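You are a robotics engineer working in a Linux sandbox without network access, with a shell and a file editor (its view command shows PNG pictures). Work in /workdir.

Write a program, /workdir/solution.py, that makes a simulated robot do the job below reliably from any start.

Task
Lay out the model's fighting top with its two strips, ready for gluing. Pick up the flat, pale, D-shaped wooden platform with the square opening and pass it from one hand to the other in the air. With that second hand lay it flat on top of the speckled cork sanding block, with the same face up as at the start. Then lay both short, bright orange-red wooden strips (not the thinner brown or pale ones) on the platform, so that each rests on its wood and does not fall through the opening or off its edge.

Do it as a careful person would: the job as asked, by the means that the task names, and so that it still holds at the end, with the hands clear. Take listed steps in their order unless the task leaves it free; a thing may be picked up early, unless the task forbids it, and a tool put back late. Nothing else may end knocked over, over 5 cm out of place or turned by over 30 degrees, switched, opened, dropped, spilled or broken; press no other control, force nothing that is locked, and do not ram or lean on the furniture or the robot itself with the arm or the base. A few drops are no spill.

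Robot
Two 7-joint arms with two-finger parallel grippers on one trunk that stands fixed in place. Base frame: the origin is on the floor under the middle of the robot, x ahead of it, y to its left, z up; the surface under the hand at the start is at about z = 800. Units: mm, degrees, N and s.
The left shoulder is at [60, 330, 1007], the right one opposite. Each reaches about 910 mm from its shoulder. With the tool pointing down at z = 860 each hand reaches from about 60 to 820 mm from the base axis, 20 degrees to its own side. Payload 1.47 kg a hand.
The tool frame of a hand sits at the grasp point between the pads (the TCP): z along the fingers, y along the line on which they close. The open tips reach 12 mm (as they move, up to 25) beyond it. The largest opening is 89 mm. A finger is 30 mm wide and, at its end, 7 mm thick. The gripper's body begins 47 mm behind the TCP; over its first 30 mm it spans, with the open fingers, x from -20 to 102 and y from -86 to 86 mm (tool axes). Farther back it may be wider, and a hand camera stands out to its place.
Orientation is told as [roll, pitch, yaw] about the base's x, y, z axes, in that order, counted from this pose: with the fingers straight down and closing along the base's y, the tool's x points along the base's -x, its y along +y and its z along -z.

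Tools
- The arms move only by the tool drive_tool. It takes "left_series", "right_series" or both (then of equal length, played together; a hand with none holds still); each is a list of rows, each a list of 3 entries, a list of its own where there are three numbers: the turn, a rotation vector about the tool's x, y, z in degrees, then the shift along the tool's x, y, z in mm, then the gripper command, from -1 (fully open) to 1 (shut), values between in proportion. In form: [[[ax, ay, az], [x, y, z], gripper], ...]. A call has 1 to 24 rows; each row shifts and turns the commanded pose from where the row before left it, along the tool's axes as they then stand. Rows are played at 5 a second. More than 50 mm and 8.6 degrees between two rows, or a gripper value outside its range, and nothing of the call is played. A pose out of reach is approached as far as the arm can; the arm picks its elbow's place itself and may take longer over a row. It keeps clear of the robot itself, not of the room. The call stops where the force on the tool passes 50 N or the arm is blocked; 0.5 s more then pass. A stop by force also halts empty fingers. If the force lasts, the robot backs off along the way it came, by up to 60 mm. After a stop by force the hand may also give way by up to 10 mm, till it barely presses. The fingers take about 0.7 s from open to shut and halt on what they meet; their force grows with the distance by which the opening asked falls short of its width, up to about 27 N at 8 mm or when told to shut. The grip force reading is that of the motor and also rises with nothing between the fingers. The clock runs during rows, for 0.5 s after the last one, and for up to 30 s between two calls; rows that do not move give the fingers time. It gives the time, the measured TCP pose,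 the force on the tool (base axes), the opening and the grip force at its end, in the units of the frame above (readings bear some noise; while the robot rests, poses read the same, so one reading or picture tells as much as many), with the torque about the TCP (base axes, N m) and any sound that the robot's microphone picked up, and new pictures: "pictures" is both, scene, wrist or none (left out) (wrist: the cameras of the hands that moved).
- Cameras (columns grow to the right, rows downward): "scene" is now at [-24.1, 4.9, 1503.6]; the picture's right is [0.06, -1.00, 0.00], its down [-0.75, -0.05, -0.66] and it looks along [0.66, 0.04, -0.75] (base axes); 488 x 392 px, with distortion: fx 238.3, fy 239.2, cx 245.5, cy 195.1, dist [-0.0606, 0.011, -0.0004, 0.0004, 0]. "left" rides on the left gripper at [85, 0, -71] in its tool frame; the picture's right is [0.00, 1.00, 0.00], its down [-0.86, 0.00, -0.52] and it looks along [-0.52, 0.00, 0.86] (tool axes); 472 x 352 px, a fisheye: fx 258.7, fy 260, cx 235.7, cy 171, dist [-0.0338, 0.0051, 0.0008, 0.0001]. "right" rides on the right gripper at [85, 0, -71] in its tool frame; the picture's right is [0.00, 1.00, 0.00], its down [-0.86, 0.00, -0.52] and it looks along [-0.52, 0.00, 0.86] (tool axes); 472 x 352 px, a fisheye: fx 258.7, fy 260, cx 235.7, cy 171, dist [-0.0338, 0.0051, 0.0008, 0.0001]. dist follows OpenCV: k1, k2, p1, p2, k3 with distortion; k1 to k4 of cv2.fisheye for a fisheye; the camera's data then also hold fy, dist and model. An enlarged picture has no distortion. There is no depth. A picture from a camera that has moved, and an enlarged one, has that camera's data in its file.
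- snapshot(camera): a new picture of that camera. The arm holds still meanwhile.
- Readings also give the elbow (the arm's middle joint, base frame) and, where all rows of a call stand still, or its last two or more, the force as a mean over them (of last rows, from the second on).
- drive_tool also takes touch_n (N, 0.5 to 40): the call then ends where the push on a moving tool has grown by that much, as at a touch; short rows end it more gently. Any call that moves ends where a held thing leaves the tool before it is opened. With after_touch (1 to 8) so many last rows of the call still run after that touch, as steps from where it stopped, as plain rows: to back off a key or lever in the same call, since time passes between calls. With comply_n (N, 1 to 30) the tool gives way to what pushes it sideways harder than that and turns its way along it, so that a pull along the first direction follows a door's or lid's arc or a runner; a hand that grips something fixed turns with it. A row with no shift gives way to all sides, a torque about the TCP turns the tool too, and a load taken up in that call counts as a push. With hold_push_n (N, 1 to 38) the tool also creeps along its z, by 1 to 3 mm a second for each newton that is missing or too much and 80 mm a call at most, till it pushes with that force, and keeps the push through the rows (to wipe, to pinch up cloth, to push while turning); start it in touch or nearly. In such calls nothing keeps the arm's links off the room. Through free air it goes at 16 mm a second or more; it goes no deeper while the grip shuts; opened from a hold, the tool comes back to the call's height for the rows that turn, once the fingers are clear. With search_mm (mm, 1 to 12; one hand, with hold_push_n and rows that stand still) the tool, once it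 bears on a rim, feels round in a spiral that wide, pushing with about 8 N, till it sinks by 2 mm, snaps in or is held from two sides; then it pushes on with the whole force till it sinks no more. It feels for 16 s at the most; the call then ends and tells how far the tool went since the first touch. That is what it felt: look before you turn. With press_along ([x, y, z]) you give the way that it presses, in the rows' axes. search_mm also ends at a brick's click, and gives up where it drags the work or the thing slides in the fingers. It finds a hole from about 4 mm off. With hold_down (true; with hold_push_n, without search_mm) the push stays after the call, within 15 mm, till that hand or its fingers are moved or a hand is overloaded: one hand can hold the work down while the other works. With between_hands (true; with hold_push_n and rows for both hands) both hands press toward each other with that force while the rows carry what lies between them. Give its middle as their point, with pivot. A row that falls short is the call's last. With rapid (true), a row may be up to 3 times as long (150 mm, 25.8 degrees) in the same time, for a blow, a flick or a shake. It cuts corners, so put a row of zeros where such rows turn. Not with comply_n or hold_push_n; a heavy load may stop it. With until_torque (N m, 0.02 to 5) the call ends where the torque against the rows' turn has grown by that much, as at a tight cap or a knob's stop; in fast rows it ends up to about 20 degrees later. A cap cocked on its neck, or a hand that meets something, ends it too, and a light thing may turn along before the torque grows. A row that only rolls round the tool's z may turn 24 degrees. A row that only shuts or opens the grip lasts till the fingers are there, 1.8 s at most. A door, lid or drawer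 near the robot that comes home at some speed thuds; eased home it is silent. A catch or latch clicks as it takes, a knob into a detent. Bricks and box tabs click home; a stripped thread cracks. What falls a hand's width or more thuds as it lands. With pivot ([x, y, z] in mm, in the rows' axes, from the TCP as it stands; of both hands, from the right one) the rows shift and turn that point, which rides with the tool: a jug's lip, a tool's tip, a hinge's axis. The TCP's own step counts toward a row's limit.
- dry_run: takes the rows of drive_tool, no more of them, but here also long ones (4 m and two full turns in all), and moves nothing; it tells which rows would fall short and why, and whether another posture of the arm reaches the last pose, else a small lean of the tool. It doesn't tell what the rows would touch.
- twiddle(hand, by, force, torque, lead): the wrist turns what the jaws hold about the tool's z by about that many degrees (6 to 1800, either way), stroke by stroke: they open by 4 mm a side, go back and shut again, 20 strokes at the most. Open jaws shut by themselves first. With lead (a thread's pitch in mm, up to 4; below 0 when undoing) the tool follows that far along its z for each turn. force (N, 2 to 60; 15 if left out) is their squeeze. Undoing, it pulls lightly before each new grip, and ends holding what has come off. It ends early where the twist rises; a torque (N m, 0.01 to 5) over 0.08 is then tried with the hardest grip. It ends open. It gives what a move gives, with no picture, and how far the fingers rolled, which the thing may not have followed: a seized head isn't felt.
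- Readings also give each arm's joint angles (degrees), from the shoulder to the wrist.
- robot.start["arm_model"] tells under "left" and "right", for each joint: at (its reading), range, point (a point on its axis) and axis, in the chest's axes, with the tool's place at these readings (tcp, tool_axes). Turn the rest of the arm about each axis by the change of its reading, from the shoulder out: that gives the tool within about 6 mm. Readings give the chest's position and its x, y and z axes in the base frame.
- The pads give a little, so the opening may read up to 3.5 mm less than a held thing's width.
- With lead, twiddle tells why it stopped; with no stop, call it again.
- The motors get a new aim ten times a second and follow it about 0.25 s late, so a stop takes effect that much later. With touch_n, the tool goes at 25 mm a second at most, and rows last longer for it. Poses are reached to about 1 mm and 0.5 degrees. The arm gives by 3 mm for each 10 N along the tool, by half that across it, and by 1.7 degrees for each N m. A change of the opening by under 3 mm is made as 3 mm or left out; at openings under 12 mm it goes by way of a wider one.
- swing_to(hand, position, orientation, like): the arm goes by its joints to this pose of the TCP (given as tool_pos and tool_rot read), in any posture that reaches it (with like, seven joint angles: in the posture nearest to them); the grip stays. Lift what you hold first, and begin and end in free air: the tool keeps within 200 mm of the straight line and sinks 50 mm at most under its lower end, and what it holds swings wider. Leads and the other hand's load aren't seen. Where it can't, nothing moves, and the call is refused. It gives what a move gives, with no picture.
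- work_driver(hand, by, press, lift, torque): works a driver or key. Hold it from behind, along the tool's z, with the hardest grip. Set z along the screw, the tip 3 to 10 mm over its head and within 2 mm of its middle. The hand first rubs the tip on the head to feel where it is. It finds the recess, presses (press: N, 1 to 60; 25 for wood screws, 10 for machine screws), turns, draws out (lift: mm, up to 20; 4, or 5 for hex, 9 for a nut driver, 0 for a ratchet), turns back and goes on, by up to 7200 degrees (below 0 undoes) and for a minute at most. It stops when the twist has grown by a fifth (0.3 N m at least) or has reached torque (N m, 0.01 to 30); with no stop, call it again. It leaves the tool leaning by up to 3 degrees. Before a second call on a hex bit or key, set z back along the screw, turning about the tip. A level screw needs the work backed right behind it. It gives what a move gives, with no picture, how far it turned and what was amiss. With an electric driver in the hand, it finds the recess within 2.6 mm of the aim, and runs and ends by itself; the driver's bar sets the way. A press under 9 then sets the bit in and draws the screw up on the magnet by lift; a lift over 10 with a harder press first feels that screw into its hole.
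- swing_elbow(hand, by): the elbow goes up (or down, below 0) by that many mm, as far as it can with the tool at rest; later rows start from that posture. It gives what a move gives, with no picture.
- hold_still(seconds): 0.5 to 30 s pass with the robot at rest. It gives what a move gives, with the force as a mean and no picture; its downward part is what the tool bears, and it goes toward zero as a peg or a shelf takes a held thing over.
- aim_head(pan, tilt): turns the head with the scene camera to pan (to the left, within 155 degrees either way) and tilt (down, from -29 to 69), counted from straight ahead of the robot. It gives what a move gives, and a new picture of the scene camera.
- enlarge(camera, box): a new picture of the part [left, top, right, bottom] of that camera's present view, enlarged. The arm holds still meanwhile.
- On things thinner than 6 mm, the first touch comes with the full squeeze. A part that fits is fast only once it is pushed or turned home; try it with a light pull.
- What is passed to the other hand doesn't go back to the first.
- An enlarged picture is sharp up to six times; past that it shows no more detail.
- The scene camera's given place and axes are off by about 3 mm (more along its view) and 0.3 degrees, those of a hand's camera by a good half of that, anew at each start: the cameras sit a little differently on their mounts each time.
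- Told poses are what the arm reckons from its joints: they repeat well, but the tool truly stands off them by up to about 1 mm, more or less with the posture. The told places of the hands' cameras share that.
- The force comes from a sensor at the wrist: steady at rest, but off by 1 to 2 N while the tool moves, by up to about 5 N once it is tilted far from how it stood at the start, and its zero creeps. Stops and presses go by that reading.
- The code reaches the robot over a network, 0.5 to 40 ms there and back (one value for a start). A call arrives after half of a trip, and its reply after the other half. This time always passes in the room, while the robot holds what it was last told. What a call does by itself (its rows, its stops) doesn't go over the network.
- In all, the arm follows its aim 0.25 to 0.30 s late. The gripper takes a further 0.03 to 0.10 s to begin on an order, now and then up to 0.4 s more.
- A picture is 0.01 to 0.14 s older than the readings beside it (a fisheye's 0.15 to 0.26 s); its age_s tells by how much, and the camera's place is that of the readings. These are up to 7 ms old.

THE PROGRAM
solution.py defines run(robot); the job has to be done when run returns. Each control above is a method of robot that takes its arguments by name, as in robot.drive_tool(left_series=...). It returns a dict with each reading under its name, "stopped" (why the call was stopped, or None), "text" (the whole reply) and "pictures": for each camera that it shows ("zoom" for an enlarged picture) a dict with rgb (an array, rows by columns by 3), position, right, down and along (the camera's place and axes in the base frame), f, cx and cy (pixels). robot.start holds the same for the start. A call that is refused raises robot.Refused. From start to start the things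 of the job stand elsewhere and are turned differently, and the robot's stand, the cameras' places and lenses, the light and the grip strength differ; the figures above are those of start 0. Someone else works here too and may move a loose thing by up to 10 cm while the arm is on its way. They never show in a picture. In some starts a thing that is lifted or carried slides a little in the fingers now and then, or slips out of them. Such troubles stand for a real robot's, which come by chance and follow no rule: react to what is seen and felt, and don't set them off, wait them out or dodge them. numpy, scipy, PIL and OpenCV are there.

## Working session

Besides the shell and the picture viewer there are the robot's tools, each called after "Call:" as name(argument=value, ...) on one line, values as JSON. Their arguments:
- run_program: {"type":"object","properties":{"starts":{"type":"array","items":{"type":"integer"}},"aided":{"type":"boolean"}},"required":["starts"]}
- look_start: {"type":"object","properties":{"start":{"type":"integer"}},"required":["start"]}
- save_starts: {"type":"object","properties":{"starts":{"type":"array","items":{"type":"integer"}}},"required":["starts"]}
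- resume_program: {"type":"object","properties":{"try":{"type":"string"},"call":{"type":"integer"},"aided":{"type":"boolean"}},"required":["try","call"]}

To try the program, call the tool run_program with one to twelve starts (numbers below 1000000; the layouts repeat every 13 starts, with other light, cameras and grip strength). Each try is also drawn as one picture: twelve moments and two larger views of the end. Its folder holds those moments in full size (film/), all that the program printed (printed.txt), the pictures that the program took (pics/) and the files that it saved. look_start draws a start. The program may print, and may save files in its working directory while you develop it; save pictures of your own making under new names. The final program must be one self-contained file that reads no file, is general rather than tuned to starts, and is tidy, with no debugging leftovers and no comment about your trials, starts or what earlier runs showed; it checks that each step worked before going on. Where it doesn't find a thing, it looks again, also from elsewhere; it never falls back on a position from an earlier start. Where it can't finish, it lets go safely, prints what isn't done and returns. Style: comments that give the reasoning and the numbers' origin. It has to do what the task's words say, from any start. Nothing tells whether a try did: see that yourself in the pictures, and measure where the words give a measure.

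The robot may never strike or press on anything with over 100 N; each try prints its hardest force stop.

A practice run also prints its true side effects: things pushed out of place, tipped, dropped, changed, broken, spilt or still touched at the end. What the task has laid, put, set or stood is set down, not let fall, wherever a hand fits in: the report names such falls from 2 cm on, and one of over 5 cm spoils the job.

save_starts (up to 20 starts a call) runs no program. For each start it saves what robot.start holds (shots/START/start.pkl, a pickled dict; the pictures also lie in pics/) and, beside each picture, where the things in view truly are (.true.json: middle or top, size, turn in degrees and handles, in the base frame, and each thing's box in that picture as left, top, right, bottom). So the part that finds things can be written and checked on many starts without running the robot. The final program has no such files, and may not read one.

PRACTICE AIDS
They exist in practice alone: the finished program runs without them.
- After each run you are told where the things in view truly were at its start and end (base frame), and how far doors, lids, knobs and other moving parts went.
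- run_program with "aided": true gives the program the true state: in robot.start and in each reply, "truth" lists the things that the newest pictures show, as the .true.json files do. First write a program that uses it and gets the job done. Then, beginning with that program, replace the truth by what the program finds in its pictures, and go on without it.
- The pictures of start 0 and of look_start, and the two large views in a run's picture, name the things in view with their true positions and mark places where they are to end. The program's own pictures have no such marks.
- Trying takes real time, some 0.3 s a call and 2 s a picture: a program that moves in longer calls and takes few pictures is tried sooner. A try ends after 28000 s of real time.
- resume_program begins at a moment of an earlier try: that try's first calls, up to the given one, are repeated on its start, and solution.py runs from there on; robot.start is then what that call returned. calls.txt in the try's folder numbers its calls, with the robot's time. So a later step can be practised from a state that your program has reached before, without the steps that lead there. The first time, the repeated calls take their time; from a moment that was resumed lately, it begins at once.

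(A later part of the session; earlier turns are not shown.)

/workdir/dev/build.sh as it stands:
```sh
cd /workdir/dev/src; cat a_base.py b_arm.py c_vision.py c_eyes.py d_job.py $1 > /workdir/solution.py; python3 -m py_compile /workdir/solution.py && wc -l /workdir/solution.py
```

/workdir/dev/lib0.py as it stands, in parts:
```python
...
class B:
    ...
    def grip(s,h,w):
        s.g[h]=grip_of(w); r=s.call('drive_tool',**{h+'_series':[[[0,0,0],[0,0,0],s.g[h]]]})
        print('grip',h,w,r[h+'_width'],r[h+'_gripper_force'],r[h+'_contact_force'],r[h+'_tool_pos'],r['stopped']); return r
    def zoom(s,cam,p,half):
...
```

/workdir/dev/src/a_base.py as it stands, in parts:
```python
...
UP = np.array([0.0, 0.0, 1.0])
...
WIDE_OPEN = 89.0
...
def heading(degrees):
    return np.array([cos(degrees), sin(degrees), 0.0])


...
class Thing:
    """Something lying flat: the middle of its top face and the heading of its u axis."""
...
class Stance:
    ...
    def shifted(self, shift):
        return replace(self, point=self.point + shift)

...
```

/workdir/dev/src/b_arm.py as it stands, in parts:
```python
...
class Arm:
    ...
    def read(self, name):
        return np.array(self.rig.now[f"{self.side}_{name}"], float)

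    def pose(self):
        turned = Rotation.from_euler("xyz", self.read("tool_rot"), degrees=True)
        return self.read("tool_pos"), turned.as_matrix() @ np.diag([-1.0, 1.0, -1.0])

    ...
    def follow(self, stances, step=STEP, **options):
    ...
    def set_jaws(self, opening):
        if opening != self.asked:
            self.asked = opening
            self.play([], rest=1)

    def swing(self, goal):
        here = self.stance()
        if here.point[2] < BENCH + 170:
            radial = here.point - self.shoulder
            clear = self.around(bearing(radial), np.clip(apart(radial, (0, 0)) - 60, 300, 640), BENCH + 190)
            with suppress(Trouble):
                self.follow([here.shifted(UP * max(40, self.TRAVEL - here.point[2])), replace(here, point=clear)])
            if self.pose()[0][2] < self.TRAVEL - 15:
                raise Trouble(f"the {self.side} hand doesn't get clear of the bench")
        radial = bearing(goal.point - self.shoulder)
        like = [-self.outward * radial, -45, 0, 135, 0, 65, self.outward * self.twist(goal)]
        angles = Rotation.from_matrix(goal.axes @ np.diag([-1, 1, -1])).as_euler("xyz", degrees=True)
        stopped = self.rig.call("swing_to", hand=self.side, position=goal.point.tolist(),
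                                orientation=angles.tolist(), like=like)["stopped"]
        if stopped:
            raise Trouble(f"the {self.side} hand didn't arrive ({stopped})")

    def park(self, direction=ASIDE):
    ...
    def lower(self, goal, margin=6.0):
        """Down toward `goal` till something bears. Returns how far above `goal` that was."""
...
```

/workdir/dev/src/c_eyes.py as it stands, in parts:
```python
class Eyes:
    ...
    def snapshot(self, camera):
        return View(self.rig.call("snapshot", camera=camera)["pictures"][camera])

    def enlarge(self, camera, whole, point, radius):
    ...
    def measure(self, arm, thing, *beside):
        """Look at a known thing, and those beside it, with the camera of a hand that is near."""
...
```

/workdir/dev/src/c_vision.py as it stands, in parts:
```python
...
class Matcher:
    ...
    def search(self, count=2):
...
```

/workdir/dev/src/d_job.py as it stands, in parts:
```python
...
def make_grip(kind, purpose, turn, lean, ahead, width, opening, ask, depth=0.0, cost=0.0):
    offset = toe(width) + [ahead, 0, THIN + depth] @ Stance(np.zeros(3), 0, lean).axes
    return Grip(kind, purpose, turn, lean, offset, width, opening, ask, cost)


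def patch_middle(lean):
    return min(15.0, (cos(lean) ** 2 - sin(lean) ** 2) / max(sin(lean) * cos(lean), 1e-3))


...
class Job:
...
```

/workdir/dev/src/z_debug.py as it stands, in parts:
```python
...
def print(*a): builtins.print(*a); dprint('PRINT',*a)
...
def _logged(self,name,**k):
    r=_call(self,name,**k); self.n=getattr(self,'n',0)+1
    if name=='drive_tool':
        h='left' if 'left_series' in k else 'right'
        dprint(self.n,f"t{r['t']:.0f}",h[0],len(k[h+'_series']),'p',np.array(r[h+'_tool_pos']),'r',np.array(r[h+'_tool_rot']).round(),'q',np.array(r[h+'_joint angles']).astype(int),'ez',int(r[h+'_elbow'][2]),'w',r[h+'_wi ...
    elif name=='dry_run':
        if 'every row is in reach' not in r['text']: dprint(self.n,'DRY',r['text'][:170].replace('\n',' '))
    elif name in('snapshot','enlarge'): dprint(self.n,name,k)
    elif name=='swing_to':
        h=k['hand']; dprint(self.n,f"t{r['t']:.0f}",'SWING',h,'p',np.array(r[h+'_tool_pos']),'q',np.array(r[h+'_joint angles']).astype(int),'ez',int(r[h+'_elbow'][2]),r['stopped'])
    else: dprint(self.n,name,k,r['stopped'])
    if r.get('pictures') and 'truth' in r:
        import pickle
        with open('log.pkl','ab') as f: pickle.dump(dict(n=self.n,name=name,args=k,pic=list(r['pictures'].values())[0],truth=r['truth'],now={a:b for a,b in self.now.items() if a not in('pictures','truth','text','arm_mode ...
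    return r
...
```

```bash
cd /workdir; grep -n -B22 -A30 -m1 'PRINT' runs/022_start57/debug.txt | cut -c1-230
```

```text
123->> reach_for ('strip', array([450.1, -28.8, 804.5]), 100.8) 
124->> approach 
125-66 t96 r 5 p [ 378.7 -163.5  990.2] r [ -1.  60. 180.] q [130 -29 -56 161  84 -78 -41] ez 1275 w 88.8 F [ 0.1 -0.1  0.1] 
126-67 t100 SWING right p [ 177.8 -711.7 1090. ] q [-61 -31  -8 132  -6  59   5] ez 1283 None
127-69 t106 r 24 p [ 415.6 -113.4  921.3] r [  -0.    2. -101.] q [  5  -8  24 133   7  52 -54] ez 1303 w 88.8 F [ 0.  -0.4  0.4] 
128-70 t108 r 6 p [451.3 -28.8 881.4] r [  0.   0. -79.] q [ 10  11  28 119  -6  50 -58] ez 1284 w 88.8 F [-0.2 -0.1  0.6] 
129-<< approach ('right', ('carry', 0, 0))
130->> measure right ('strip', array([450.1, -28.8, 804.5]), 100.8)
131-71 snapshot {'camera': 'right'}
132-72 enlarge {'camera': 'right', 'box': [137, 68, 327, 236]}
133-      blob [455.9 -23.9 804.5] 52.8 x 5.1 red 0.76 blue -0.44
134-   SIGHT right strip 65 [455.9 -23.9 804.5] 101.8 s1.00 
135-73 t109 r 5 p [455.9 -24.1 856.7] r [ -0.   0. -78.] q [ 11  15  27 118  -9  47 -57] ez 1276 w 20.1 F [ 0.1 -0.1  0.6] 
136->> lower Stance(point=array([455.9, -23.9, 826.8]), yaw=101.79276291700572, lean=0)
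137-74 t111 r 7 p [455.3 -24.1 833. ] r [  0.  -0. -78.] q [ 12  17  26 120 -11  44 -55] ez 1271 w 20.1 F [-0.3  0.   0.5] 
138-75 t114 r 11 p [456.  -24.  825.3] r [ -0.   0. -78.] q [ 12  19  26 120 -12  43 -55] ez 1269 w 20.1 F [-0.1 -0.2  0.8] TOUCH
139-76 t115 r 2 p [456.  -24.  825.3] r [ -0.   0. -78.] q [ 12  19  26 120 -12  43 -55] ez 1269 w 20.1 F [-0.2 -0.4  0.6] 
140-<< lower -1.4909083394701383
141-77 t116 r 3 p [456.  -24.  825.3] r [ -0.   0. -78.] q [ 12  19  26 120 -12  43 -55] ez 1269 w 20.1 F [-0.3  0.   0.6] 
142->> take right ('carry', 0, 0) ('strip', array([455.9, -23.9, 804.5]), 101.8)
143-78 t117 r 1 p [457.  -23.8 827.7] r [  0.   0. -78.] q [ 12  18  26 120 -12  43 -55] ez 1269 w 0.0 F [0.3 0.  4.6] 
144-79 t118 r 1 p [456.6 -24.1 827.6] r [ -0.  -0. -78.] q [ 12  18  26 119 -12  43 -55] ez 1269 w 20.1 F [-0.2 -0.2  0.7] 
145:PRINT Trying again: the right hand missed the strip.
146->> back_off
147-80 t120 r 7 p [407.8 -61.6 987.8] r [  0.   0. -78.] q [  8  -7  28 120   3  65 -67] ez 1304 w 20.1 F [0.2 0.  0.6] 
148-81 t123 SWING right p [ 179.5 -712.2 1089.9] q [-61 -31  -8 132  -6  59   5] ez 1283 None
149-82 t125 r 1 p [ 178.6 -712.2 1089.8] r [  0.  20. 107.] q [-61 -31  -8 132  -6  59   5] ez 1283 w 88.8 F [ 0.1 -0.1  0.4] 
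150->> lay_strip ('platform', array([ 465.2, -135.2,  833. ]), np.float64(180.6)) 1
151->> reach_for ('strip', array([ 915.9, -222.9,  804.5]), -154.9) 
152->> approach 
153-84 t131 r 24 p [ 870.9 -249.9  904.2] r [   0.   58. -159.] q [-29  67  48  71 -73   5  23] ez 1087 w 88.8 F [-0.4 -0.3  0.5] 
154-85 t132 r 4 p [ 904.4 -228.1  881.8] r [   0.   60. -155.] q [-25  81  59  57 -65  10   0] ez 1024 w 88.8 F [-0.2 -0.2  0.5] 
155-<< approach ('right', ('carry', 180, 60))
156->> measure right ('strip', array([ 915.9, -222.9,  804.5]), -154.9)
157-86 snapshot {'camera': 'right'}
158-87 enlarge {'camera': 'right', 'box': [149, 177, 323, 345]}
159-      blob [ 920.9 -221.3  804.5] 54.1 x 4.9 red 0.71 blue -0.36
160-   SIGHT right strip 65 [ 920.9 -221.3  804.5] -155.5 s1.00 
161-88 t134 r 5 p [ 908.9 -226.8  856.8] r [   0.   60. -155.] q [-22  84  58  53 -65   8   0] ez 1007 w 20.5 F [-0.5 -0.3  0.4] 
162->> lower Stance(point=array([ 909.1, -226.6,  827.1]), yaw=24.478609474058317, lean=60)
163-89 t136 r 7 p [ 909.2 -227.1  833.7] r [  -1.   60. -156.] q [-21  87  58  51 -63   8  -2] ez 992 w 20.5 F [-0.2 -0.2  0.4] 
164-90 t138 r 11 p [ 909.3 -226.9  828.9] r [   0.   60. -156.] q [-21  87  58  50 -64   7  -3] ez 991 w 20.5 F [-0.2 -0.3  1. ] TOUCH
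165-91 t139 r 2 p [ 909.3 -226.9  828.9] r [   0.   60. -156.] q [-21  87  58  50 -64   7  -3] ez 991 w 20.5 F [-0.3 -0.5  0.9] 
166-92 t140 r 7 p [ 909.2 -226.9  828.8] r [   0.   60. -156.] q [-21  87  58  50 -63   7  -3] ez 990 w 20.5 F [-0.4 -0.5  0.9] TOUCH
167-93 t141 r 2 p [ 909.3 -227.   828.8] r [   0.   60. -156.] q [-21  87  58  50 -63   7  -3] ez 990 w 20.5 F [-0.4 -0.4  0.7] 
168-<< lower 1.6641647734984417
169-94 t142 r 3 p [ 909.3 -225.8  828.8] r [   0.   60. -155.] q [-21  87  57  50 -64   6  -2] ez 990 w 20.5 F [-0.5 -0.6  0.2] 
170->> take right ('carry', 180, 60) ('strip', array([ 920.9, -221.3,  804.5]), -155.5)
171-95 t143 r 1 p [ 909.3 -225.9  828.9] r [   0.   60. -155.] q [-21  87  57  50 -64   6  -2] ez 990 w 5.0 F [-0.4 -0.3  0.3] 
172-96 t145 r 5 p [ 909.1 -226.5  883.2] r [  -0.   60. -156.] q [-23  81  57  55 -62   9   0] ez 1024 w 5.0 F [-0.5 -0.5  0.2] 
173->> approach 
174-98 t149 r 16 p [ 451.5 -160.1  899.5] r [   0.   60. -179.] q [ 85  11 -33 163  53 -50  -2] ez 1286 w 5.0 F [-0.3 -0.5  0.4] 
175-<< approach ('right', 0)
```

View /workdir/runs/022_start61/film.png

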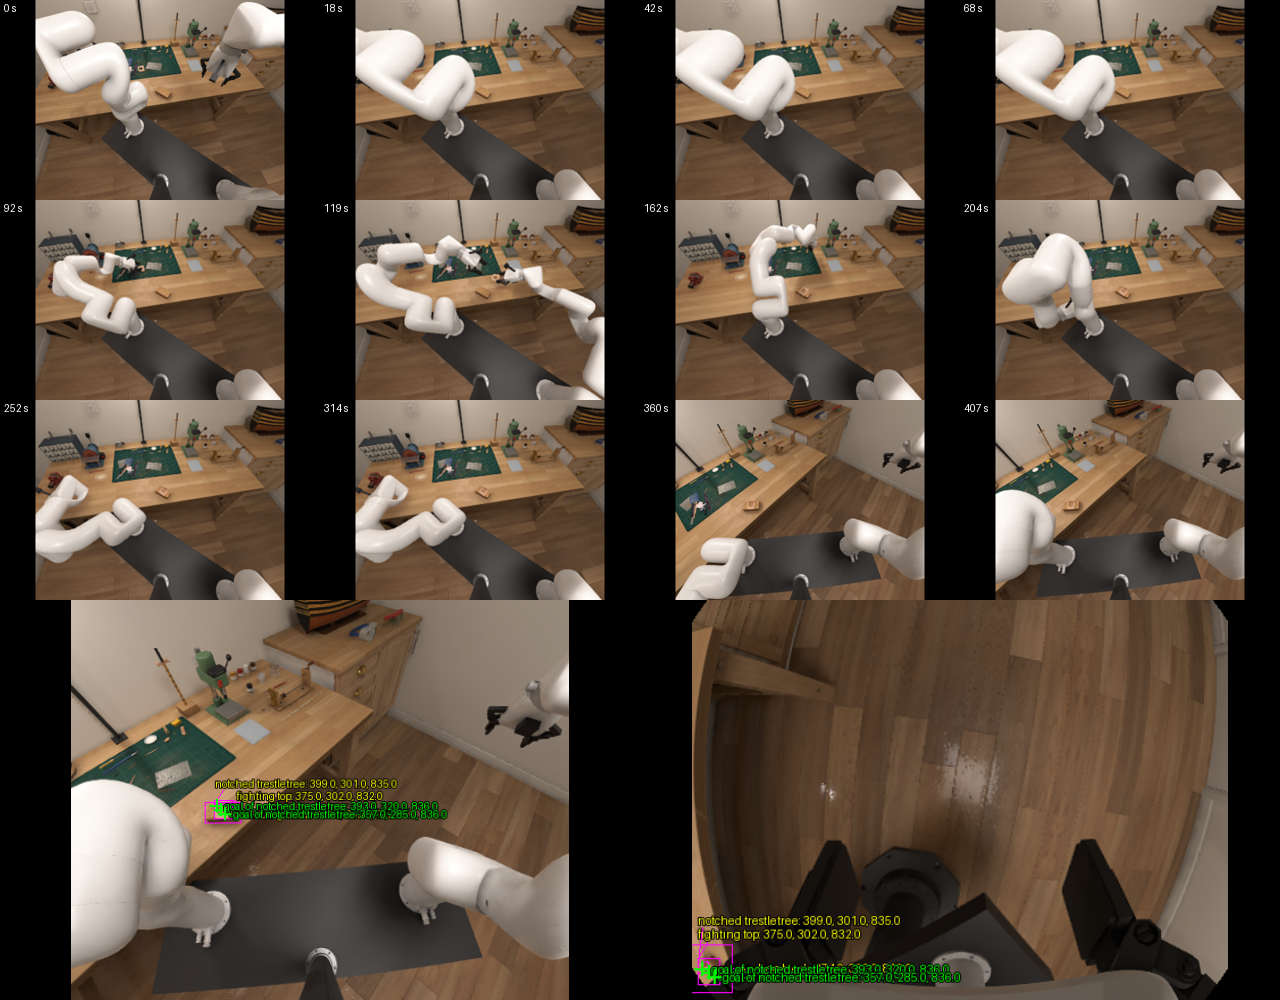

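```bash
cd /workdir; for s in 59 63; do echo == $s; grep -B16 -m1 'PRINT' runs/022_start$s/debug.txt | cut -c1-170; grep -A40 -m1 'PRINT' runs/022_start$s/debug.txt | grep -E 'SIGHT|reach_for|PRINT|take' | cut -c1-150; done; echo == 57; tail -n +185 runs/022_start57/debug.txt | grep -A75 -m1 'lay_strip' | cut -c1-200 | grep -v -E 'snapshot|enlarge|SWING'
```

```text
== 59
<< approach ('left', ('carry', 180, 0))
>> measure left ('strip', array([350. , 129.4, 804.5]), 95.9)
101 snapshot {'camera': 'left'}
102 enlarge {'camera': 'left', 'box': [138, 66, 327, 236]}
      blob [354.6 125.9 804.5] 53.5 x 5.1 red 0.81 blue -0.46
   SIGHT left strip 65 [354.6 125.9 804.5] 96.7 s1.00 
103 t156 l 5 p [354.6 126.3 857.3] r [ 0. -0. 97.] q [ 20 -11  14 148   4  42 -51] ez 1303 w 19.5 F [ 0.1  0.  -0.2] 
>> lower Stance(point=array([354.6, 125.9, 826.8]), yaw=276.6893718408041, lean=0)
104 t158 l 7 p [354.7 124.8 832.2] r [ 0. -0. 97.] q [ 20  -7  14 150   3  37 -50] ez 1304 w 19.5 F [ 0.1  0.3 -0.1] 
105 t160 l 10 p [354.7 126.2 826.2] r [-0.  0. 97.] q [ 20  -7  14 150   2  35 -50] ez 1303 w 19.5 F [-0.1  0.   0.2] TOUCH
106 t161 l 2 p [354.7 126.2 826.2] r [-0.  0. 97.] q [ 20  -7  14 150   2  35 -50] ez 1303 w 19.5 F [-0.2  0.   0. ] 
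<< lower -0.5909083394700474
107 t162 l 3 p [354.8 126.2 826.3] r [ 0.  0. 97.] q [ 20  -6  14 150   3  36 -51] ez 1303 w 19.5 F [0.  0.3 0.2] 
>> take left ('carry', 180, 0) ('strip', array([354.6, 125.9, 804.5]), 96.7)
108 t163 l 1 p [354.5 125.1 825.9] r [ 0.  0. 97.] q [ 20  -6  14 150   3  36 -51] ez 1303 w 0.0 F [-0.1  0.4  0. ] 
109 t164 l 1 p [354.8 126.2 826.2] r [ 0.  0. 97.] q [ 20  -6  14 150   3  36 -51] ez 1303 w 20.0 F [0.1 0.2 0.2] 
PRINT Trying again: the left hand missed the strip.
PRINT Trying again: the left hand missed the strip.
>> reach_for ('strip', array([354.6, 125.9, 804.5]), 96.7) 
PRINT Trying again: the strip isn't where it was.
   SIGHT scene strip 230 [442.3 121.5 804.5] 110.4 s1.00 
   SIGHT scene strip 65 [442.1 121.  804.5] 110.3 s1.00 
>> reach_for ('strip', array([442.1, 121. , 804.5]), 110.3) 
   SIGHT left strip 65 [446.8 116.2 804.5] 111.1 s1.00 
== 63
67 snapshot {'camera': 'right'}
68 enlarge {'camera': 'right', 'box': [148, 126, 322, 298]}
      blob [ 745.  -107.   804.5] 52.9 x 5.3 red 0.79 blue -0.43
   SIGHT right strip 65 [ 745.  -107.   804.5] -173.3 s1.00 
69 t108 r 5 p [ 744.6 -107.2  860.6] r [   0.   30. -173.] q [-134  -43  148   90   30   23   -5] ez 1187 w 19.5 F [ 0.  -0.3  0.1] 
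>> lower Stance(point=array([ 744.4, -107.1,  830.9]), yaw=6.6581740723635505, lean=30)
70 t110 r 7 p [ 744.7 -107.6  836.7] r [   0.   30. -174.] q [-135  -46  149   91   31   20   -5] ez 1176 w 19.5 F [ 0.1 -0.3  0.1] 
71 t112 r 10 p [ 744.8 -106.8  833.3] r [   0.   30. -173.] q [-135  -46  150   91   32   20   -6] ez 1176 w 19.5 F [-0.1 -0.3  0.6] TOUCH
72 t113 r 2 p [ 744.9 -106.8  833.3] r [   0.   30. -173.] q [-135  -46  150   91   32   20   -6] ez 1176 w 19.5 F [ 0.1 -0.1  0.1] 
73 t114 r 8 p [ 744.8 -106.9  833.3] r [   0.   30. -173.] q [-135  -46  149   91   32   20   -6] ez 1176 w 19.5 F [ 0.3 -0.2  0.9] TOUCH
74 t115 r 2 p [ 744.8 -106.9  833.3] r [   0.   30. -173.] q [-135  -46  150   91   32   20   -6] ez 1176 w 19.5 F [-0.1 -0.3  0.4] 
<< lower 2.3974308932350823
75 t116 r 3 p [ 743.9 -107.2  833.3] r [   0.   30. -173.] q [-135  -46  149   90   32   20   -6] ez 1176 w 19.5 F [ 0.1 -0.1  0. ] 
>> take right ('carry', 180, 30) ('strip', array([ 745. , -107. ,  804.5]), -173.3)
76 t118 r 1 p [ 743.9 -107.2  833.3] r [   0.   30. -173.] q [-135  -46  149   90   32   20   -6] ez 1176 w 0.0 F [ 0.2 -0.1 -0.1] 
77 t119 r 1 p [ 743.9 -107.3  833.3] r [   0.   30. -173.] q [-135  -46  149   90   32   20   -6] ez 1176 w 20.1 F [ 0.1 -0.1 -0.1] 
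PRINT Trying again: the right hand missed the strip.
PRINT Trying again: the right hand missed the strip.
>> reach_for ('strip', array([442.1,  16.1, 804.5]), 131.2) 
   SIGHT right strip 65 [443.9  10.2 804.5] 131.9 s1.00 
>> reach_for ('strip', array([ 745. , -107. ,  804.5]), -173.3) 
PRINT Trying again: the strip isn't where it was.
== 57
>> lay_strip ('platform', array([ 464.8, -135. ,  833. ]), np.float64(180.8)) -1
>> reach_for ('strip', array([455.9, -23.9, 804.5]), 101.8) 
>> approach 
113 t167 r 5 p [ 396.8 -182.4  989.6] r [   0.   60. -179.] q [ 91 -20 -26 163  84 -59 -41] ez 1298 w 88.8 F [-0.3 -0.4  0.1] 
116 t176 r 24 p [ 420.1 -108.6  921. ] r [  -0.    3. -100.] q [  5  -7  24 132   6  52 -53] ez 1304 w 88.8 F [-0.4 -0.4  0.2] 
117 t178 r 6 p [455.4 -24.6 881.4] r [  0.   0. -78.] q [ 10  12  28 117  -7  51 -58] ez 1281 w 88.8 F [-0.5 -0.5  0.2] 
<< approach ('right', ('carry', 0, 0))
>> measure right ('strip', array([455.9, -23.9, 804.5]), 101.8)
      blob [456.1 -23.2 804.5] 52.7 x 5.2 red 0.76 blue -0.45
   SIGHT right strip 65 [456.1 -23.2 804.5] 102.4 s1.00 
120 t180 r 5 p [456.1 -22.6 856.7] r [  0.   0. -78.] q [ 11  15  27 118  -9  47 -57] ez 1277 w 20.1 F [-0.7 -0.7  0.5] 
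>> lower Stance(point=array([456.1, -23.2, 826.8]), yaw=102.36142404464628, lean=0)
121 t182 r 7 p [455.9 -23.1 832.4] r [ -0.  -0. -78.] q [ 11  18  26 119 -11  44 -56] ez 1271 w 20.1 F [-0.5 -0.3  0.5] 
122 t184 r 10 p [456.5 -22.9 825.4] r [ -0.   0. -78.] q [ 12  19  26 120 -12  43 -55] ez 1269 w 19.5 F [-0.6 -0.8  1.2] TOUCH
123 t185 r 2 p [456.5 -22.8 825.4] r [  0.  -0. -78.] q [ 12  19  26 119 -12  43 -55] ez 1268 w 19.5 F [-0.5 -0.7  0.7] 
<< lower -1.3909083394701156
124 t186 r 3 p [456.2 -23.9 825.4] r [  0.  -0. -78.] q [ 12  19  26 120 -12  43 -56] ez 1269 w 20.1 F [-0.4 -0.5  0.4] 
>> take right ('carry', 0, 0) ('strip', array([456.1, -23.2, 804.5]), 102.4)
125 t187 r 1 p [456.  -23.6 827.7] r [  0.   0. -78.] q [ 11  18  26 120 -11  43 -56] ez 1270 w 0.0 F [-0.3 -0.3  0.3] stopped in row 1 (right hand): the force on the tool passed its limit at 50 N (th
126 t188 r 1 p [455.9 -23.5 827.6] r [  0.   0. -78.] q [ 11  18  26 120 -11  43 -56] ez 1270 w 20.1 F [-0.4 -0.6  0.2] 
PRINT Trying again: the right hand missed the strip.
>> back_off
127 t190 r 7 p [408.2 -60.6 989.5] r [  0.   0. -78.] q [  7  -7  28 120   4  66 -68] ez 1304 w 20.1 F [-0.4 -0.3  0.4] 
129 t195 r 1 p [ 178.  -712.3 1089.7] r [ -0.  20. 107.] q [-61 -31  -8 132  -6  59   5] ez 1284 w 88.4 F [-0.2 -0.6  0.2] 
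>> lay_strip ('platform', array([ 464.8, -135. ,  833. ]), np.float64(180.8)) -1
>> reach_for ('strip', array([456.1, -23.2, 804.5]), 102.4) 
>> approach 
131 t201 r 24 p [ 421.6 -109.3  917.7] r [  0.   2. -99.] q [  5  -7  25 132   6  52 -54] ez 1303 w 88.4 F [-0.8 -0.5  0.3] 
132 t203 r 6 p [456.6 -23.6 881.8] r [  0.   0. -78.] q [ 10  13  28 117  -8  51 -58] ez 1281 w 88.4 F [-0.4 -0.4  0.3] 
<< approach ('right', ('carry', 0, 0))
>> measure right ('strip', array([456.1, -23.2, 804.5]), 102.4)
      blob [459.3 -22.2 804.5] 52.8 x 5.1 red 0.76 blue -0.44
   SIGHT right strip 65 [459.3 -22.2 804.5] 101.4 s1.00 
135 t204 r 5 p [459.5 -21.8 856.3] r [ -0.  -0. -78.] q [ 11  16  27 117 -10  48 -56] ez 1275 w 20.5 F [-0.6 -0.3  0.4] 
>> lower Stance(point=array([459.3, -22.2, 826.8]), yaw=101.43125974335501, lean=0)
136 t206 r 7 p [458.7 -22.7 832.5] r [ -0.  -0. -79.] q [ 11  18  27 119 -12  44 -55] ez 1268 w 20.5 F [-0.5 -0.5  0.2] 
137 t208 r 10 p [459.8 -22.2 825.5] r [  0.   0. -79.] q [ 11  19  26 119 -12  43 -55] ez 1267 w 20.5 F [-0.4 -0.4  0.8] TOUCH
138 t209 r 2 p [459.8 -22.3 825.5] r [  0.   0. -79.] q [ 11  19  26 119 -12  43 -55] ez 1267 w 20.5 F [-0.4 -0.4  0.6] 
<< lower -1.2909083394700929
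139 t211 r 3 p [458.8 -22.2 825.4] r [ -0.  -0. -79.] q [ 12  19  26 119 -12  43 -54] ez 1266 w 20.5 F [-0.4 -0.7  0.1] 
>> take right ('carry', 0, 0) ('strip', array([459.3, -22.2, 804.5]), 101.4)
140 t212 r 1 p [458.8 -22.2 825.5] r [ -0.  -0. -79.] q [ 12  19  26 119 -12  43 -54] ez 1266 w 5.0 F [-0.2 -0.6  0.4] 
141 t213 r 5 p [458.7 -21.9 880.3] r [ -0.  -0. -79.] q [ 10  13  28 116  -8  51 -57] ez 1281 w 5.0 F [-0.4 -0.4  0.2] 
>> approach 
143 t218 r 18 p [ 463.  -111.4  898.2] r [   0.    0. -179.] q [ 10   2  18 125  -1  51  28] ez 1297 w 5.0 F [-0.3 -0.5  0.3] 
<< approach ('right', 180)
>> measure right ('platform', array([ 464.8, -135. ,  833. ]), np.float64(180.8))
   SIGHT right platform 80 [ 467.  -135.3  833. ] 180.7 s0.84 
   SIGHT right platform 80 [ 510.3 -145.9  833. ] 264.1 s0.22 
>> set_down right [ 465.2 -111.8  836. ] 360.7417221143029 
146 t221 r 4 p [ 465.1 -111.3  882.7] r [   0.    0. -179.] q [ 10   4  18 126  -2  48  29] ez 1295 w 5.0 F [-0.3 -0.6  0.3] 
>> lower Stance(point=array([ 465.2, -111.8,  857.9]), yaw=np.float64(360.7417221143029), lean=0)
147 t222 r 6 p [ 465.4 -112.4  866.5] r [   0.   -0. -179.] q [ 10   6  18 127  -2  46  29] ez 1292 w 5.0 F [-0.3 -0.4  0.3] 
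148 t225 r 15 p [ 465.8 -112.   858.4] r [   0.   -0. -179.] q [ 10   7  18 127  -3  45  29] ez 1290 w 5.0 F [-0.3 -0.7  0.8] TOUCH
149 t226 r 2 p [ 465.7 -112.   858.5] r [   0.    0. -179.] q [ 10   7  18 128  -3  45  30] ez 1292 w 5.0 F [-0.2 -0.6  0.6] 
<< lower 0.5854415013725429
>> measure right ('platform', array([ 467. , -135.3,  833. ]), np.float64(180.7))
   SIGHT right platform 80 [ 467.2 -135.2  833. ] 180.7 s0.84 
   SIGHT right platform 80 [ 459.8 -185.5  833. ] 179.9 s0.24 
152 t229 r 3 p [ 465.8 -112.   859.6] r [   0.    0. -179.] q [ 10   7  18 128  -3  45  30] ez 1292 w 5.0 F [-0.4 -0.4  0.3] 
153 t230 r 1 p [ 465.8 -112.   859.6] r [   0.    0. -179.] q [ 10   7  18 128  -3  45  30] ez 1292 w 14.9 F [-0.2 -0.4  0.2] 
154 t231 r 5 p [ 465.7 -112.5  914. ] r [  -0.    0. -179.] q [ 10   1  18 124   0  54  27] ez 1298 w 14.9 F [-0.6 -0.7  0.3] 
155 t233 r 1 p [ 465.7 -112.6  913.9] r [  -0.   -0. -179.] q [ 10   1  18 124   0  54  27] ez 1298 w 88.8 F [-0.3 -0.8  0.2] 
>> measure right ('platform', array([ 467.2, -135.2,  833. ]), np.float64(180.7)) ('strip', array([ 462.7, -158. ,  836. ]), np.float64(181.3)) ('strip', array([ 465.2, -111.8,  836. ]), np.float64(36
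```

```bash
cd /workdir; cat > dev/takes.py <<'EOF'
import re,glob,sys,numpy as np,collections
S=collections.defaultdict(list)
for run in sorted(r for p in sys.argv[1:] for r in glob.glob(p)):
    try: L=open(run+'/debug.txt').read().split('\n')
    except: continue
    for i,l in enumerate(L):
        m=re.match(r">> take (\w+) \('carry', (\S+), (\d+)\) \('strip'",l)
        if m:
            P=lambda s: np.array(re.search(r' p \[(.*?)\]',s)[1].split(),float)
            F=lambda s: np.array(re.search(r' F \[(.*?)\]',s)[1].split(),float)
            a,b=L[i-1],L[i+1]; low=float(L[i-2].split()[-1]) if 'lower' in L[i-2] else 99
            S[int(m[3])].append((run[5:],m[1][0],round(low,1),round(P(b)[2]-P(a)[2],1),round(F(b)[2]-F(a)[2],1),float(re.search(r' w (\S+)',b)[1])))
for k in sorted(S):
    v=S[k]; print('lean',k,len(v),'widths',collections.Counter(x[5] for x in v))
    for x in v:
        if abs(x[3])>0.45 or abs(x[4])>1 or not 4.4<x[5]<5.6: print('   ',x)
EOF
python3 dev/takes.py 'runs/01[4-9]*' 'runs/02*' | sed 's/np.float64//g'
```

```text
lean 0 47 widths Counter({4.8: 25, 4.7: 9, 0.0: 8, 5.0: 3, 4.9: 1, 5.2: 1})
    ('017_start3', 'r', -0.7, (0.0), (-0.2), 0.0)
    ('019_start10', 'r', 2.9, (0.0), (0.0), 0.0)
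    ('020_start23', 'l', -1.5, (0.0), (0.2), 0.0)
    ('020_start30', 'l', -1.8, (-0.1), (-0.1), 0.0)
    ('020_start33', 'l', -1.6, (0.1), (0.5), 0.0)
    ('022_start57', 'r', -1.5, (2.4), (4.0), 0.0)
    ('022_start57', 'r', -1.4, (2.3), (-0.1), 0.0)
    ('022_start59', 'l', -0.6, (-0.4), (-0.2), 0.0)
    ('022_start63', 'l', -1.6, (0.8), (0.4), 5.0)
lean 15 25 widths Counter({4.8: 15, 4.7: 6, 5.2: 4})
lean 30 12 widths Counter({4.8: 4, 5.3: 3, 4.7: 2, 0.0: 2, 5.1: 1})
    ('018_start3', 'r', -0.2, (-0.1), (-0.2), 0.0)
    ('022_start63', 'r', 2.4, (0.0), (-0.1), 0.0)
lean 45 18 widths Counter({4.8: 10, 4.7: 4, 5.2: 2, 5.1: 1, 4.9: 1})
lean 60 8 widths Counter({4.8: 4, 5.2: 1, 5.3: 1, 4.7: 1, 5.0: 1})
```

```bash
cd /workdir; cat > dev/src/x_exp.py <<'EOF'

def run(robot):
    job = Job(robot); arm = job.arms[1]
    strip = Thing("strip", np.array([455.9, -23.9, 804.5]), 101.8)
    for lean in (0, 8, 15, 30):
        grip = make_grip("strip", "carry", 0, lean, patch_middle(lean), 5, 20, 0)
        out = []
        for h in (0.3, 0.3, 0.3, 0.3, 1.0, 1.0, 1.5, 1.5, 2.0, 2.0):
            if h == 0.3 and not out or out and out[-1][1] < 2:
                arm.follow([grip.stance(strip.point, strip.yaw).shifted(UP * 55)])
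                arm.set_jaws(WIDE_OPEN)
                job.eyes.known = [strip]
                strip = job.eyes.measure(arm, strip)
                stance = grip.stance(strip.point, strip.yaw)
                arm.asked = 20
                arm.follow([stance.shifted(UP * 20)], step=10)
                height = arm.lower(stance)
            side = heading(strip.yaw + 90) * (0.9 if len(out) % 2 else -0.9)
            arm.follow([stance.shifted(UP * (height + 4) + side)])
            arm.follow([stance.shifted(UP * (height + h) + side)], step=1.5)
            z0 = arm.pose()[0][2]
            arm.set_jaws(0)
            out.append((round(float(z0 - stance.point[2] - height), 1), float(arm.read("width")), round(float(arm.pose()[0][2] - z0), 1), float(arm.read("gripper_force"))))
            arm.set_jaws(20)
        print(lean, round(height, 1), out)
EOF
sh dev/build.sh "z_debug.py x_exp.py"; grep -n -E '^ *(6[89]|7[0-3])\b' runs/022_start57/calls.txt | cut -c1-120
```

```text
1175 /workdir/solution.py
68:68 100.5 s dry_run
69:69 105.8 s drive_tool
70:70 107.6 s drive_tool
71:71 107.7 s snapshot
72:72 107.7 s enlarge
73:73 109.3 s drive_tool
```

Call:
resume_program(try="022_start57", call=70)

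```text
start 57: the program ran to its end; ended at 494 s after 327 calls; force stops 3, the hardest at 81 N; side effects: none; picture: runs/023_start57/film.png
truly, at the start (base frame, mm): fighting top middle [781.0, 97.0, 805.0], turned -86.0 degrees; sanding block middle [464.0, -134.0, 815.0], turned -180.0 degrees; notched trestletree middle [456.0, -28.0, 802.0], turned -78.0 degrees; pin vice middle [721.0, 191.0, 810.0], turned -22.0 degrees; glue tube middle [748.0, 206.0, 807.0], turned -141.0 degrees; marker cap middle [755.0, 276.0, 807.0], turned 156.0 degrees; steel rule middle [761.0, 270.0, 803.0], turned 151.0 degrees; walnut batten middle [741.0, 37.0, 804.0], turned -129.0 degrees; nail file middle [782.0, 149.0, 805.0], turned -12.0 degrees; black bottle cap middle [789.0, 175.0, 807.0], turned -90.0 degrees; paper scrap middle [795.0, 198.0, 804.0], its own corners [[770.0, 210.0, 803.0], [774.0, 163.0, 803.0], [834.0, 188.0, 804.0], [815.0, 219.0, 806.0]], 100% lying open; lime strip middle [806.0, 232.0, 804.0], turned 151.0 degrees; flat marker middle [807.0, 253.0, 807.0], turned 156.0 degrees; narrow lime strip middle [824.0, 215.0, 804.0], turned 151.0 degrees
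truly, at the end (base frame, mm): fighting top middle [465.0, -136.0, 832.0], turned -179.0 degrees; sanding block middle [464.0, -134.0, 815.0], turned -180.0 degrees; notched trestletree middle [503.0, -3.0, 802.0], turned -82.0 degrees; walnut batten middle [741.0, 37.0, 804.0], turned -129.0 degrees; wood chip middle [736.0, 127.0, 804.0], turned -159.0 degrees; wood chip middle [752.0, 132.0, 804.0], turned -57.0 degrees; pin vice middle [721.0, 191.0, 810.0], turned -22.0 degrees; empty zip bag middle [796.0, -20.0, 804.0], its own corners [[774.0, 56.0, 804.0], [729.0, -71.0, 804.0], [816.0, -102.0, 804.0], [861.0, 24.0, 804.0]], 100% lying open; nail file middle [782.0, 149.0, 805.0], turned -12.0 degrees; glue tube middle [748.0, 206.0, 807.0], turned -141.0 degrees; glue tube cap middle [736.0, 221.0, 810.0], turned -141.0 degrees; black bottle cap middle [789.0, 175.0, 807.0], turned -90.0 degrees; paper scrap middle [795.0, 198.0, 804.0], its own corners [[770.0, 210.0, 803.0], [774.0, 163.0, 803.0], [834.0, 188.0, 804.0], [815.0, 219.0, 806.0]], 100% lying open; steel rule middle [761.0, 270.0, 803.0], turned 151.0 degrees; marker cap middle [755.0, 276.0, 807.0], turned 156.0 degrees; lime strip middle [806.0, 232.0, 804.0], turned 151.0 degrees
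truly, parts that move: serving bobbin slides from 0 (shut) to 130 (open) mm: 0 at the start, 0 to 0 on the way, 0 at the end; serving lay shaft turns from 0 (shut) to 360 (open) degrees: -0 at the start, -0 to -0 on the way, -0 at the end; serving crank turns from 0 (shut) to 360 (open) degrees: -0 at the start, -0 to -0 on the way, -0 at the end; drill switch turns from -12 (shut) to 12 (open) degrees: -12 at the start, -12 to -12 on the way, -12 at the end; drill feed lever turns from 0 (shut) to 60 (open) degrees: -0 at the start, -0 to -0 on the way, -0 at the end
0 -0.9 [(-0.1, 5.0, 0.0, 26.8), (0.0, 5.0, 0.0, 26.9), (0.8, 0.0, 1.1, 22.1), (0.2, 5.0, 0.0, 27.1), (1.0, 0.0, 1.4, 22.4), (1.3, 0.0, 1.2, 22.8), (1.5, 0.0, 0.3, 22.8), (0.9, 0.0, 1.3, 21.4), (1.8, 0.0, 0.1, 23.1), (1.8, 0.0, -0.5, 22.4)]
8 -1.0 [(0.0, 5.0, -0.1, 26.7), (0.6, 5.0, 0.1, 26.2), (0.4, 5.0, 0.0, 26.3), (0.8, 5.0, 0.0, 26.4), (1.7, 0.0, 0.5, 22.6), (0.6, 5.0, 0.1, 26.8), (1.3, 0.0, 0.8, 22.1), (1.8, 0.0, 0.1, 22.0), (2.0, 0.0, 0.3, 22.8), (2.2, 0.0, 0.1, 22.5)]
15 -1.1 [(0.1, 5.0, 0.3, 26.7), (0.1, 5.0, 0.0, 26.5), (0.8, 5.0, 0.0, 25.8), (0.7, 5.0, -0.7, 26.7), (0.7, 5.0, 0.0, 26.2), (1.9, 0.0, 0.4, 21.6), (0.8, 5.0, 0.1, 26.4), (1.1, 5.0, 0.1, 26.2), (2.1, 0.0, 0.4, 22.6), (2.0, 0.0, 0.4, 23.3)]
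30 -1.1 [(0.5, 5.0, 0.0, 26.3), (0.4, 5.0, 0.0, 26.4), (0.8, 5.0, 0.0, 26.2), (0.5, 5.0, 0.1, 25.9), (1.4, 0.0, -0.2, 22.3), (0.8, 0.0, 0.2, 22.2), (1.8, 0.0, -0.1, 19.9), (1.8, 0.0, -0.1, 23.0), (1.8, 0.0, 0.0, 22.7), (2.8, 0.0, 0.0, 20.6)]
```

```bash
cd /workdir; cat > dev/src/x_exp.py <<'EOF'

def run(robot):
    job = Job(robot); arm = job.arms[1]
    strip = Thing("strip", np.array([455.9, -23.9, 804.5]), 101.8)
    arm.set_jaws(8)
    whole = job.eyes.snapshot(arm.side)
    p, a = arm.pose()
    v = job.eyes.enlarge(arm.side, whole, p + a @ [15, 0, 20], 12)
    cv2.imwrite("tip.png", np.clip(255 * (v.rgb[:, :, ::-1] / 255) ** 0.5, 0, 255).astype(np.uint8))
    rng = np.random.default_rng(1)
    for lean in (0, 8, 15, 22, 30, 45):
        grip = make_grip("strip", "carry", 0, lean, patch_middle(lean), 5, 20, 0)
        out = []
        for h in (-0.8, -0.8, -0.8, -0.8, -0.8, -0.8, 0, 0, 0, 0, 0, 0, 0.5, 0.5, 0.5, 0.5):
            if not out or out[-1][1] < 2:
                arm.follow([grip.stance(strip.point, strip.yaw).shifted(UP * 55)])
                arm.set_jaws(WIDE_OPEN)
                job.eyes.known = [strip]
                strip = job.eyes.measure(arm, strip)
                stance = grip.stance(strip.point, strip.yaw)
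                arm.asked = 20
                arm.follow([stance.shifted(UP * 20)], step=10)
                height = arm.lower(stance)
            side = heading(strip.yaw + 90) * rng.uniform(-1.5, 1.5)
            st = replace(stance, yaw=stance.yaw + rng.uniform(-2, 2))
            arm.follow([st.shifted(UP * (height + 4) + side)])
            arm.follow([st.shifted(UP * (height + h) + side)], step=1.5)
            z0, f0 = arm.pose()[0][2], arm.read("contact_force")[2]
            arm.set_jaws(0)
            out.append((round(float(z0 - stance.point[2] - height), 1), float(arm.read("width")), round(float(arm.pose()[0][2] - z0), 1), float(f0)))
            arm.set_jaws(20)
        print(lean, round(height, 1), 'ok', sorted(o[0] for o in out if o[1] > 2), 'bad', [o for o in out if o[1] < 2], 'maxF', max(o[3] for o in out))
EOF
sh dev/build.sh "z_debug.py x_exp.py"
```

```text
1182 /workdir/solution.py
```

Call:
resume_program(try="022_start57", call=70)

```text
start 57: the program crashed; ended at 486 s after 315 calls; force stops 0; side effects: none; picture: runs/024_start57/film.png
truly, at the start (base frame, mm): fighting top middle [781.0, 97.0, 805.0], turned -86.0 degrees; sanding block middle [464.0, -134.0, 815.0], turned -180.0 degrees; notched trestletree middle [456.0, -28.0, 802.0], turned -78.0 degrees; pin vice middle [721.0, 191.0, 810.0], turned -22.0 degrees; glue tube middle [748.0, 206.0, 807.0], turned -141.0 degrees; marker cap middle [755.0, 276.0, 807.0], turned 156.0 degrees; steel rule middle [761.0, 270.0, 803.0], turned 151.0 degrees; walnut batten middle [741.0, 37.0, 804.0], turned -129.0 degrees; nail file middle [782.0, 149.0, 805.0], turned -12.0 degrees; black bottle cap middle [789.0, 175.0, 807.0], turned -90.0 degrees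; paper scrap middle [795.0, 198.0, 804.0], its own corners [[770.0, 210.0, 803.0], [774.0, 163.0, 803.0], [834.0, 188.0, 804.0], [815.0, 219.0, 806.0]], 100% lying open; lime strip middle [806.0, 232.0, 804.0], turned 151.0 degrees; flat marker middle [807.0, 253.0, 807.0], turned 156.0 degrees; narrow lime strip middle [824.0, 215.0, 804.0], turned 151.0 degrees
truly, at the end (base frame, mm): fighting top middle [465.0, -136.0, 832.0], turned -179.0 degrees; sanding block middle [464.0, -134.0, 815.0], turned -180.0 degrees; notched trestletree middle [921.0, -221.0, 805.0], turned 24.0 degrees; notched trestletree middle [469.0, -21.0, 802.0], turned -90.0 degrees; walnut batten middle [741.0, 37.0, 804.0], turned -129.0 degrees; wood chip middle [736.0, 127.0, 804.0], turned -159.0 degrees; wood chip middle [752.0, 132.0, 804.0], turned -57.0 degrees; pin vice middle [721.0, 191.0, 810.0], turned -22.0 degrees; empty zip bag middle [796.0, -20.0, 804.0], its own corners [[774.0, 56.0, 804.0], [729.0, -71.0, 804.0], [816.0, -102.0, 804.0], [861.0, 24.0, 804.0]], 100% lying open; nail file middle [782.0, 149.0, 805.0], turned -12.0 degrees; glue tube cap middle [736.0, 221.0, 810.0], turned -141.0 degrees; glue tube middle [748.0, 206.0, 807.0], turned -141.0 degrees; black bottle cap middle [789.0, 175.0, 807.0], turned -90.0 degrees; paper scrap middle [795.0, 198.0, 804.0], its own corners [[770.0, 210.0, 803.0], [774.0, 163.0, 803.0], [834.0, 188.0, 804.0], [815.0, 219.0, 806.0]], 100% lying open; marker cap middle [755.0, 276.0, 807.0], turned 156.0 degrees; steel rule middle [761.0, 270.0, 803.0], turned 151.0 degrees
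0 -1.0 ok [-0.2, -0.2, -0.2, -0.1, 0.0, 0.0, 0.0, 0.0, 0.1, 0.1, 0.2, 0.2] bad [(0.9, 0.0, 1.3, 0.2), (0.3, 0.0, 2.1, 0.5), (0.8, 0.0, 1.4, 0.5), (0.6, 0.0, 1.8, 0.3)] maxF 3.3
8 -1.3 ok [0.0, 0.1, 0.1, 0.2, 0.2, 0.2, 0.2, 0.3, 0.3, 0.3, 0.4, 0.4, 0.4, 0.5, 0.6, 1.3] bad [] maxF 3.0
15 -1.2 ok [-0.2, 0.0, 0.0, 0.0, 0.0, 0.0, 0.1, 0.1, 0.1, 0.1, 0.2, 0.2, 0.8, 0.9, 1.0] bad [(1.2, 0.0, 0.7, -0.1)] maxF 2.7
Traceback (most recent call last):
  File "solution.py", line 1169, in run
    strip = job.eyes.measure(arm, strip)
  File "solution.py", line 1112, in g
    try: r=f(self,*a,**k)
           ~^^^^^^^^^^^^^
  File "solution.py", line 619, in measure
    raise Trouble(f"the {thing.kind} has turned")
<run_path>.Trouble: the strip has turned
```

View /workdir/runs/024_start57/tip.png

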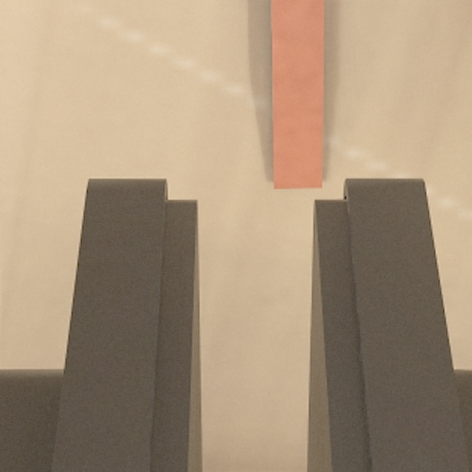

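```bash
cd /workdir; python3 - <<'EOF'
p='dev/src/x_exp.py'; s=open(p).read()
s=s.replace("for lean in (0, 8, 15, 22, 30, 45):","for lean in (22, 30, 45, 60, 11):")
s=s.replace("(-0.8, -0.8, -0.8, -0.8, -0.8, -0.8, 0, 0, 0, 0, 0, 0, 0.5, 0.5, 0.5, 0.5)","(-0.8, -0.8, -0.8, 0, 0, 0, 0.4, 0.4, 0.4, 0.7, 0.7, 0.7, 1, 1, 1.3)")
s=s.replace("""                strip = job.eyes.measure(arm, strip)
""","""                with suppress(Trouble):
                    job.eyes.measure(arm, strip)
                strip = job.eyes.known[0]
""")
s=s.replace("arm.follow([grip.stance(strip.point, strip.yaw).shifted(UP * 55)])","arm.follow([grip.stance(strip.point, strip.yaw).shifted(UP * 55)], step=15)")
s=s.replace('''    strip = Thing("strip", np.array([455.9, -23.9, 804.5]), 101.8)
''','''    strip = Thing("strip", np.array([455.9, -23.9, 804.5]), 101.8)
    job.arms[0].park()
''')
s=s.replace("rng.uniform(-2, 2)","(1.5 if len(out) % 2 else -1.5)")
open(p,'w').write(s)
EOF
sh dev/build.sh "z_debug.py x_exp.py"
```

```text
1185 /workdir/solution.py
```

Call:
resume_program(try="022_start57", call=70)

```text
start 57: the program ran to its end; ended at 660 s after 455 calls; force stops 3, the hardest at 62 N; side effects: none; picture: runs/025_start57/film.png
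truly, at the start (base frame, mm): fighting top middle [781.0, 97.0, 805.0], turned -86.0 degrees; sanding block middle [464.0, -134.0, 815.0], turned -180.0 degrees; notched trestletree middle [456.0, -28.0, 802.0], turned -78.0 degrees; pin vice middle [721.0, 191.0, 810.0], turned -22.0 degrees; glue tube middle [748.0, 206.0, 807.0], turned -141.0 degrees; marker cap middle [755.0, 276.0, 807.0], turned 156.0 degrees; steel rule middle [761.0, 270.0, 803.0], turned 151.0 degrees; walnut batten middle [741.0, 37.0, 804.0], turned -129.0 degrees; nail file middle [782.0, 149.0, 805.0], turned -12.0 degrees; black bottle cap middle [789.0, 175.0, 807.0], turned -90.0 degrees; paper scrap middle [795.0, 198.0, 804.0], its own corners [[770.0, 210.0, 803.0], [774.0, 163.0, 803.0], [834.0, 188.0, 804.0], [815.0, 219.0, 806.0]], 100% lying open; lime strip middle [806.0, 232.0, 804.0], turned 151.0 degrees; flat marker middle [807.0, 253.0, 807.0], turned 156.0 degrees; narrow lime strip middle [824.0, 215.0, 804.0], turned 151.0 degrees
truly, at the end (base frame, mm): fighting top middle [465.0, -136.0, 832.0], turned -179.0 degrees; sanding block middle [464.0, -134.0, 815.0], turned -180.0 degrees; notched trestletree middle [921.0, -221.0, 805.0], turned 24.0 degrees; notched trestletree middle [524.0, 7.0, 802.0], turned -38.0 degrees; walnut batten middle [741.0, 37.0, 804.0], turned -129.0 degrees; wood chip middle [736.0, 127.0, 804.0], turned -159.0 degrees; wood chip middle [752.0, 132.0, 804.0], turned -57.0 degrees; pin vice middle [721.0, 191.0, 810.0], turned -22.0 degrees; empty zip bag middle [796.0, -20.0, 804.0], its own corners [[774.0, 56.0, 804.0], [729.0, -71.0, 804.0], [816.0, -102.0, 804.0], [861.0, 24.0, 804.0]], 100% lying open; nail file middle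 [782.0, 149.0, 805.0], turned -12.0 degrees; glue tube middle [748.0, 206.0, 807.0], turned -141.0 degrees; glue tube cap middle [736.0, 221.0, 810.0], turned -141.0 degrees; black bottle cap middle [789.0, 175.0, 807.0], turned -90.0 degrees; paper scrap middle [795.0, 198.0, 804.0], its own corners [[770.0, 210.0, 803.0], [774.0, 163.0, 803.0], [834.0, 188.0, 804.0], [815.0, 219.0, 806.0]], 100% lying open; steel rule middle [761.0, 270.0, 803.0], turned 151.0 degrees; marker cap middle [755.0, 276.0, 807.0], turned 156.0 degrees
22 -1.2 ok [0.0, 0.1, 0.1, 0.2, 0.2, 0.3, 0.5, 0.7, 0.7, 0.9, 1.0, 1.7] bad [(1.6, 0.0, 2.3, 0.2), (0.7, 0.0, 0.5, 0.4), (1.7, 0.0, -0.1, 0.3)] maxF 3.9
30 -1.2 ok [-0.1, 0.0, 0.0, 0.1, 0.2, 0.3, 0.4, 0.6, 0.7] bad [(0.3, 0.0, 1.0, 0.1), (0.8, 0.0, -0.3, 0.2), (0.4, 0.0, 0.9, 0.5), (0.8, 0.0, -0.3, 0.1), (1.4, 0.0, -0.1, 0.1), (1.6, 0.0, 0.0, 0.3)] maxF 0.8
45 -1.2 ok [-0.2, -0.1, -0.1, -0.1, 0.0, 0.1, 0.3, 0.3, 0.5, 0.5, 0.6] bad [(0.8, 0.0, 0.2, -0.2), (1.0, 0.0, 0.3, 0.2), (1.7, 0.0, 0.0, 0.3), (1.4, 0.0, 0.9, 0.1)] maxF 2.9
60 -1.2 ok [-0.1, 0.1, 0.1, 0.3, 0.4, 0.6, 0.7, 0.7, 0.7, 1.2] bad [(1.4, 0.0, 0.0, 0.0), (1.4, 0.0, 0.5, -0.1), (1.2, 0.0, 0.2, 0.4), (1.2, 0.0, 0.4, 0.1), (1.5, 0.0, 0.3, 0.2)] maxF 2.8
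11 -0.9 ok [-0.2, -0.2, -0.2, -0.1, 0.0, 0.2, 0.2, 0.3, 0.3, 0.5, 0.8, 1.0, 1.0, 1.1, 1.4] bad [] maxF 1.7
```

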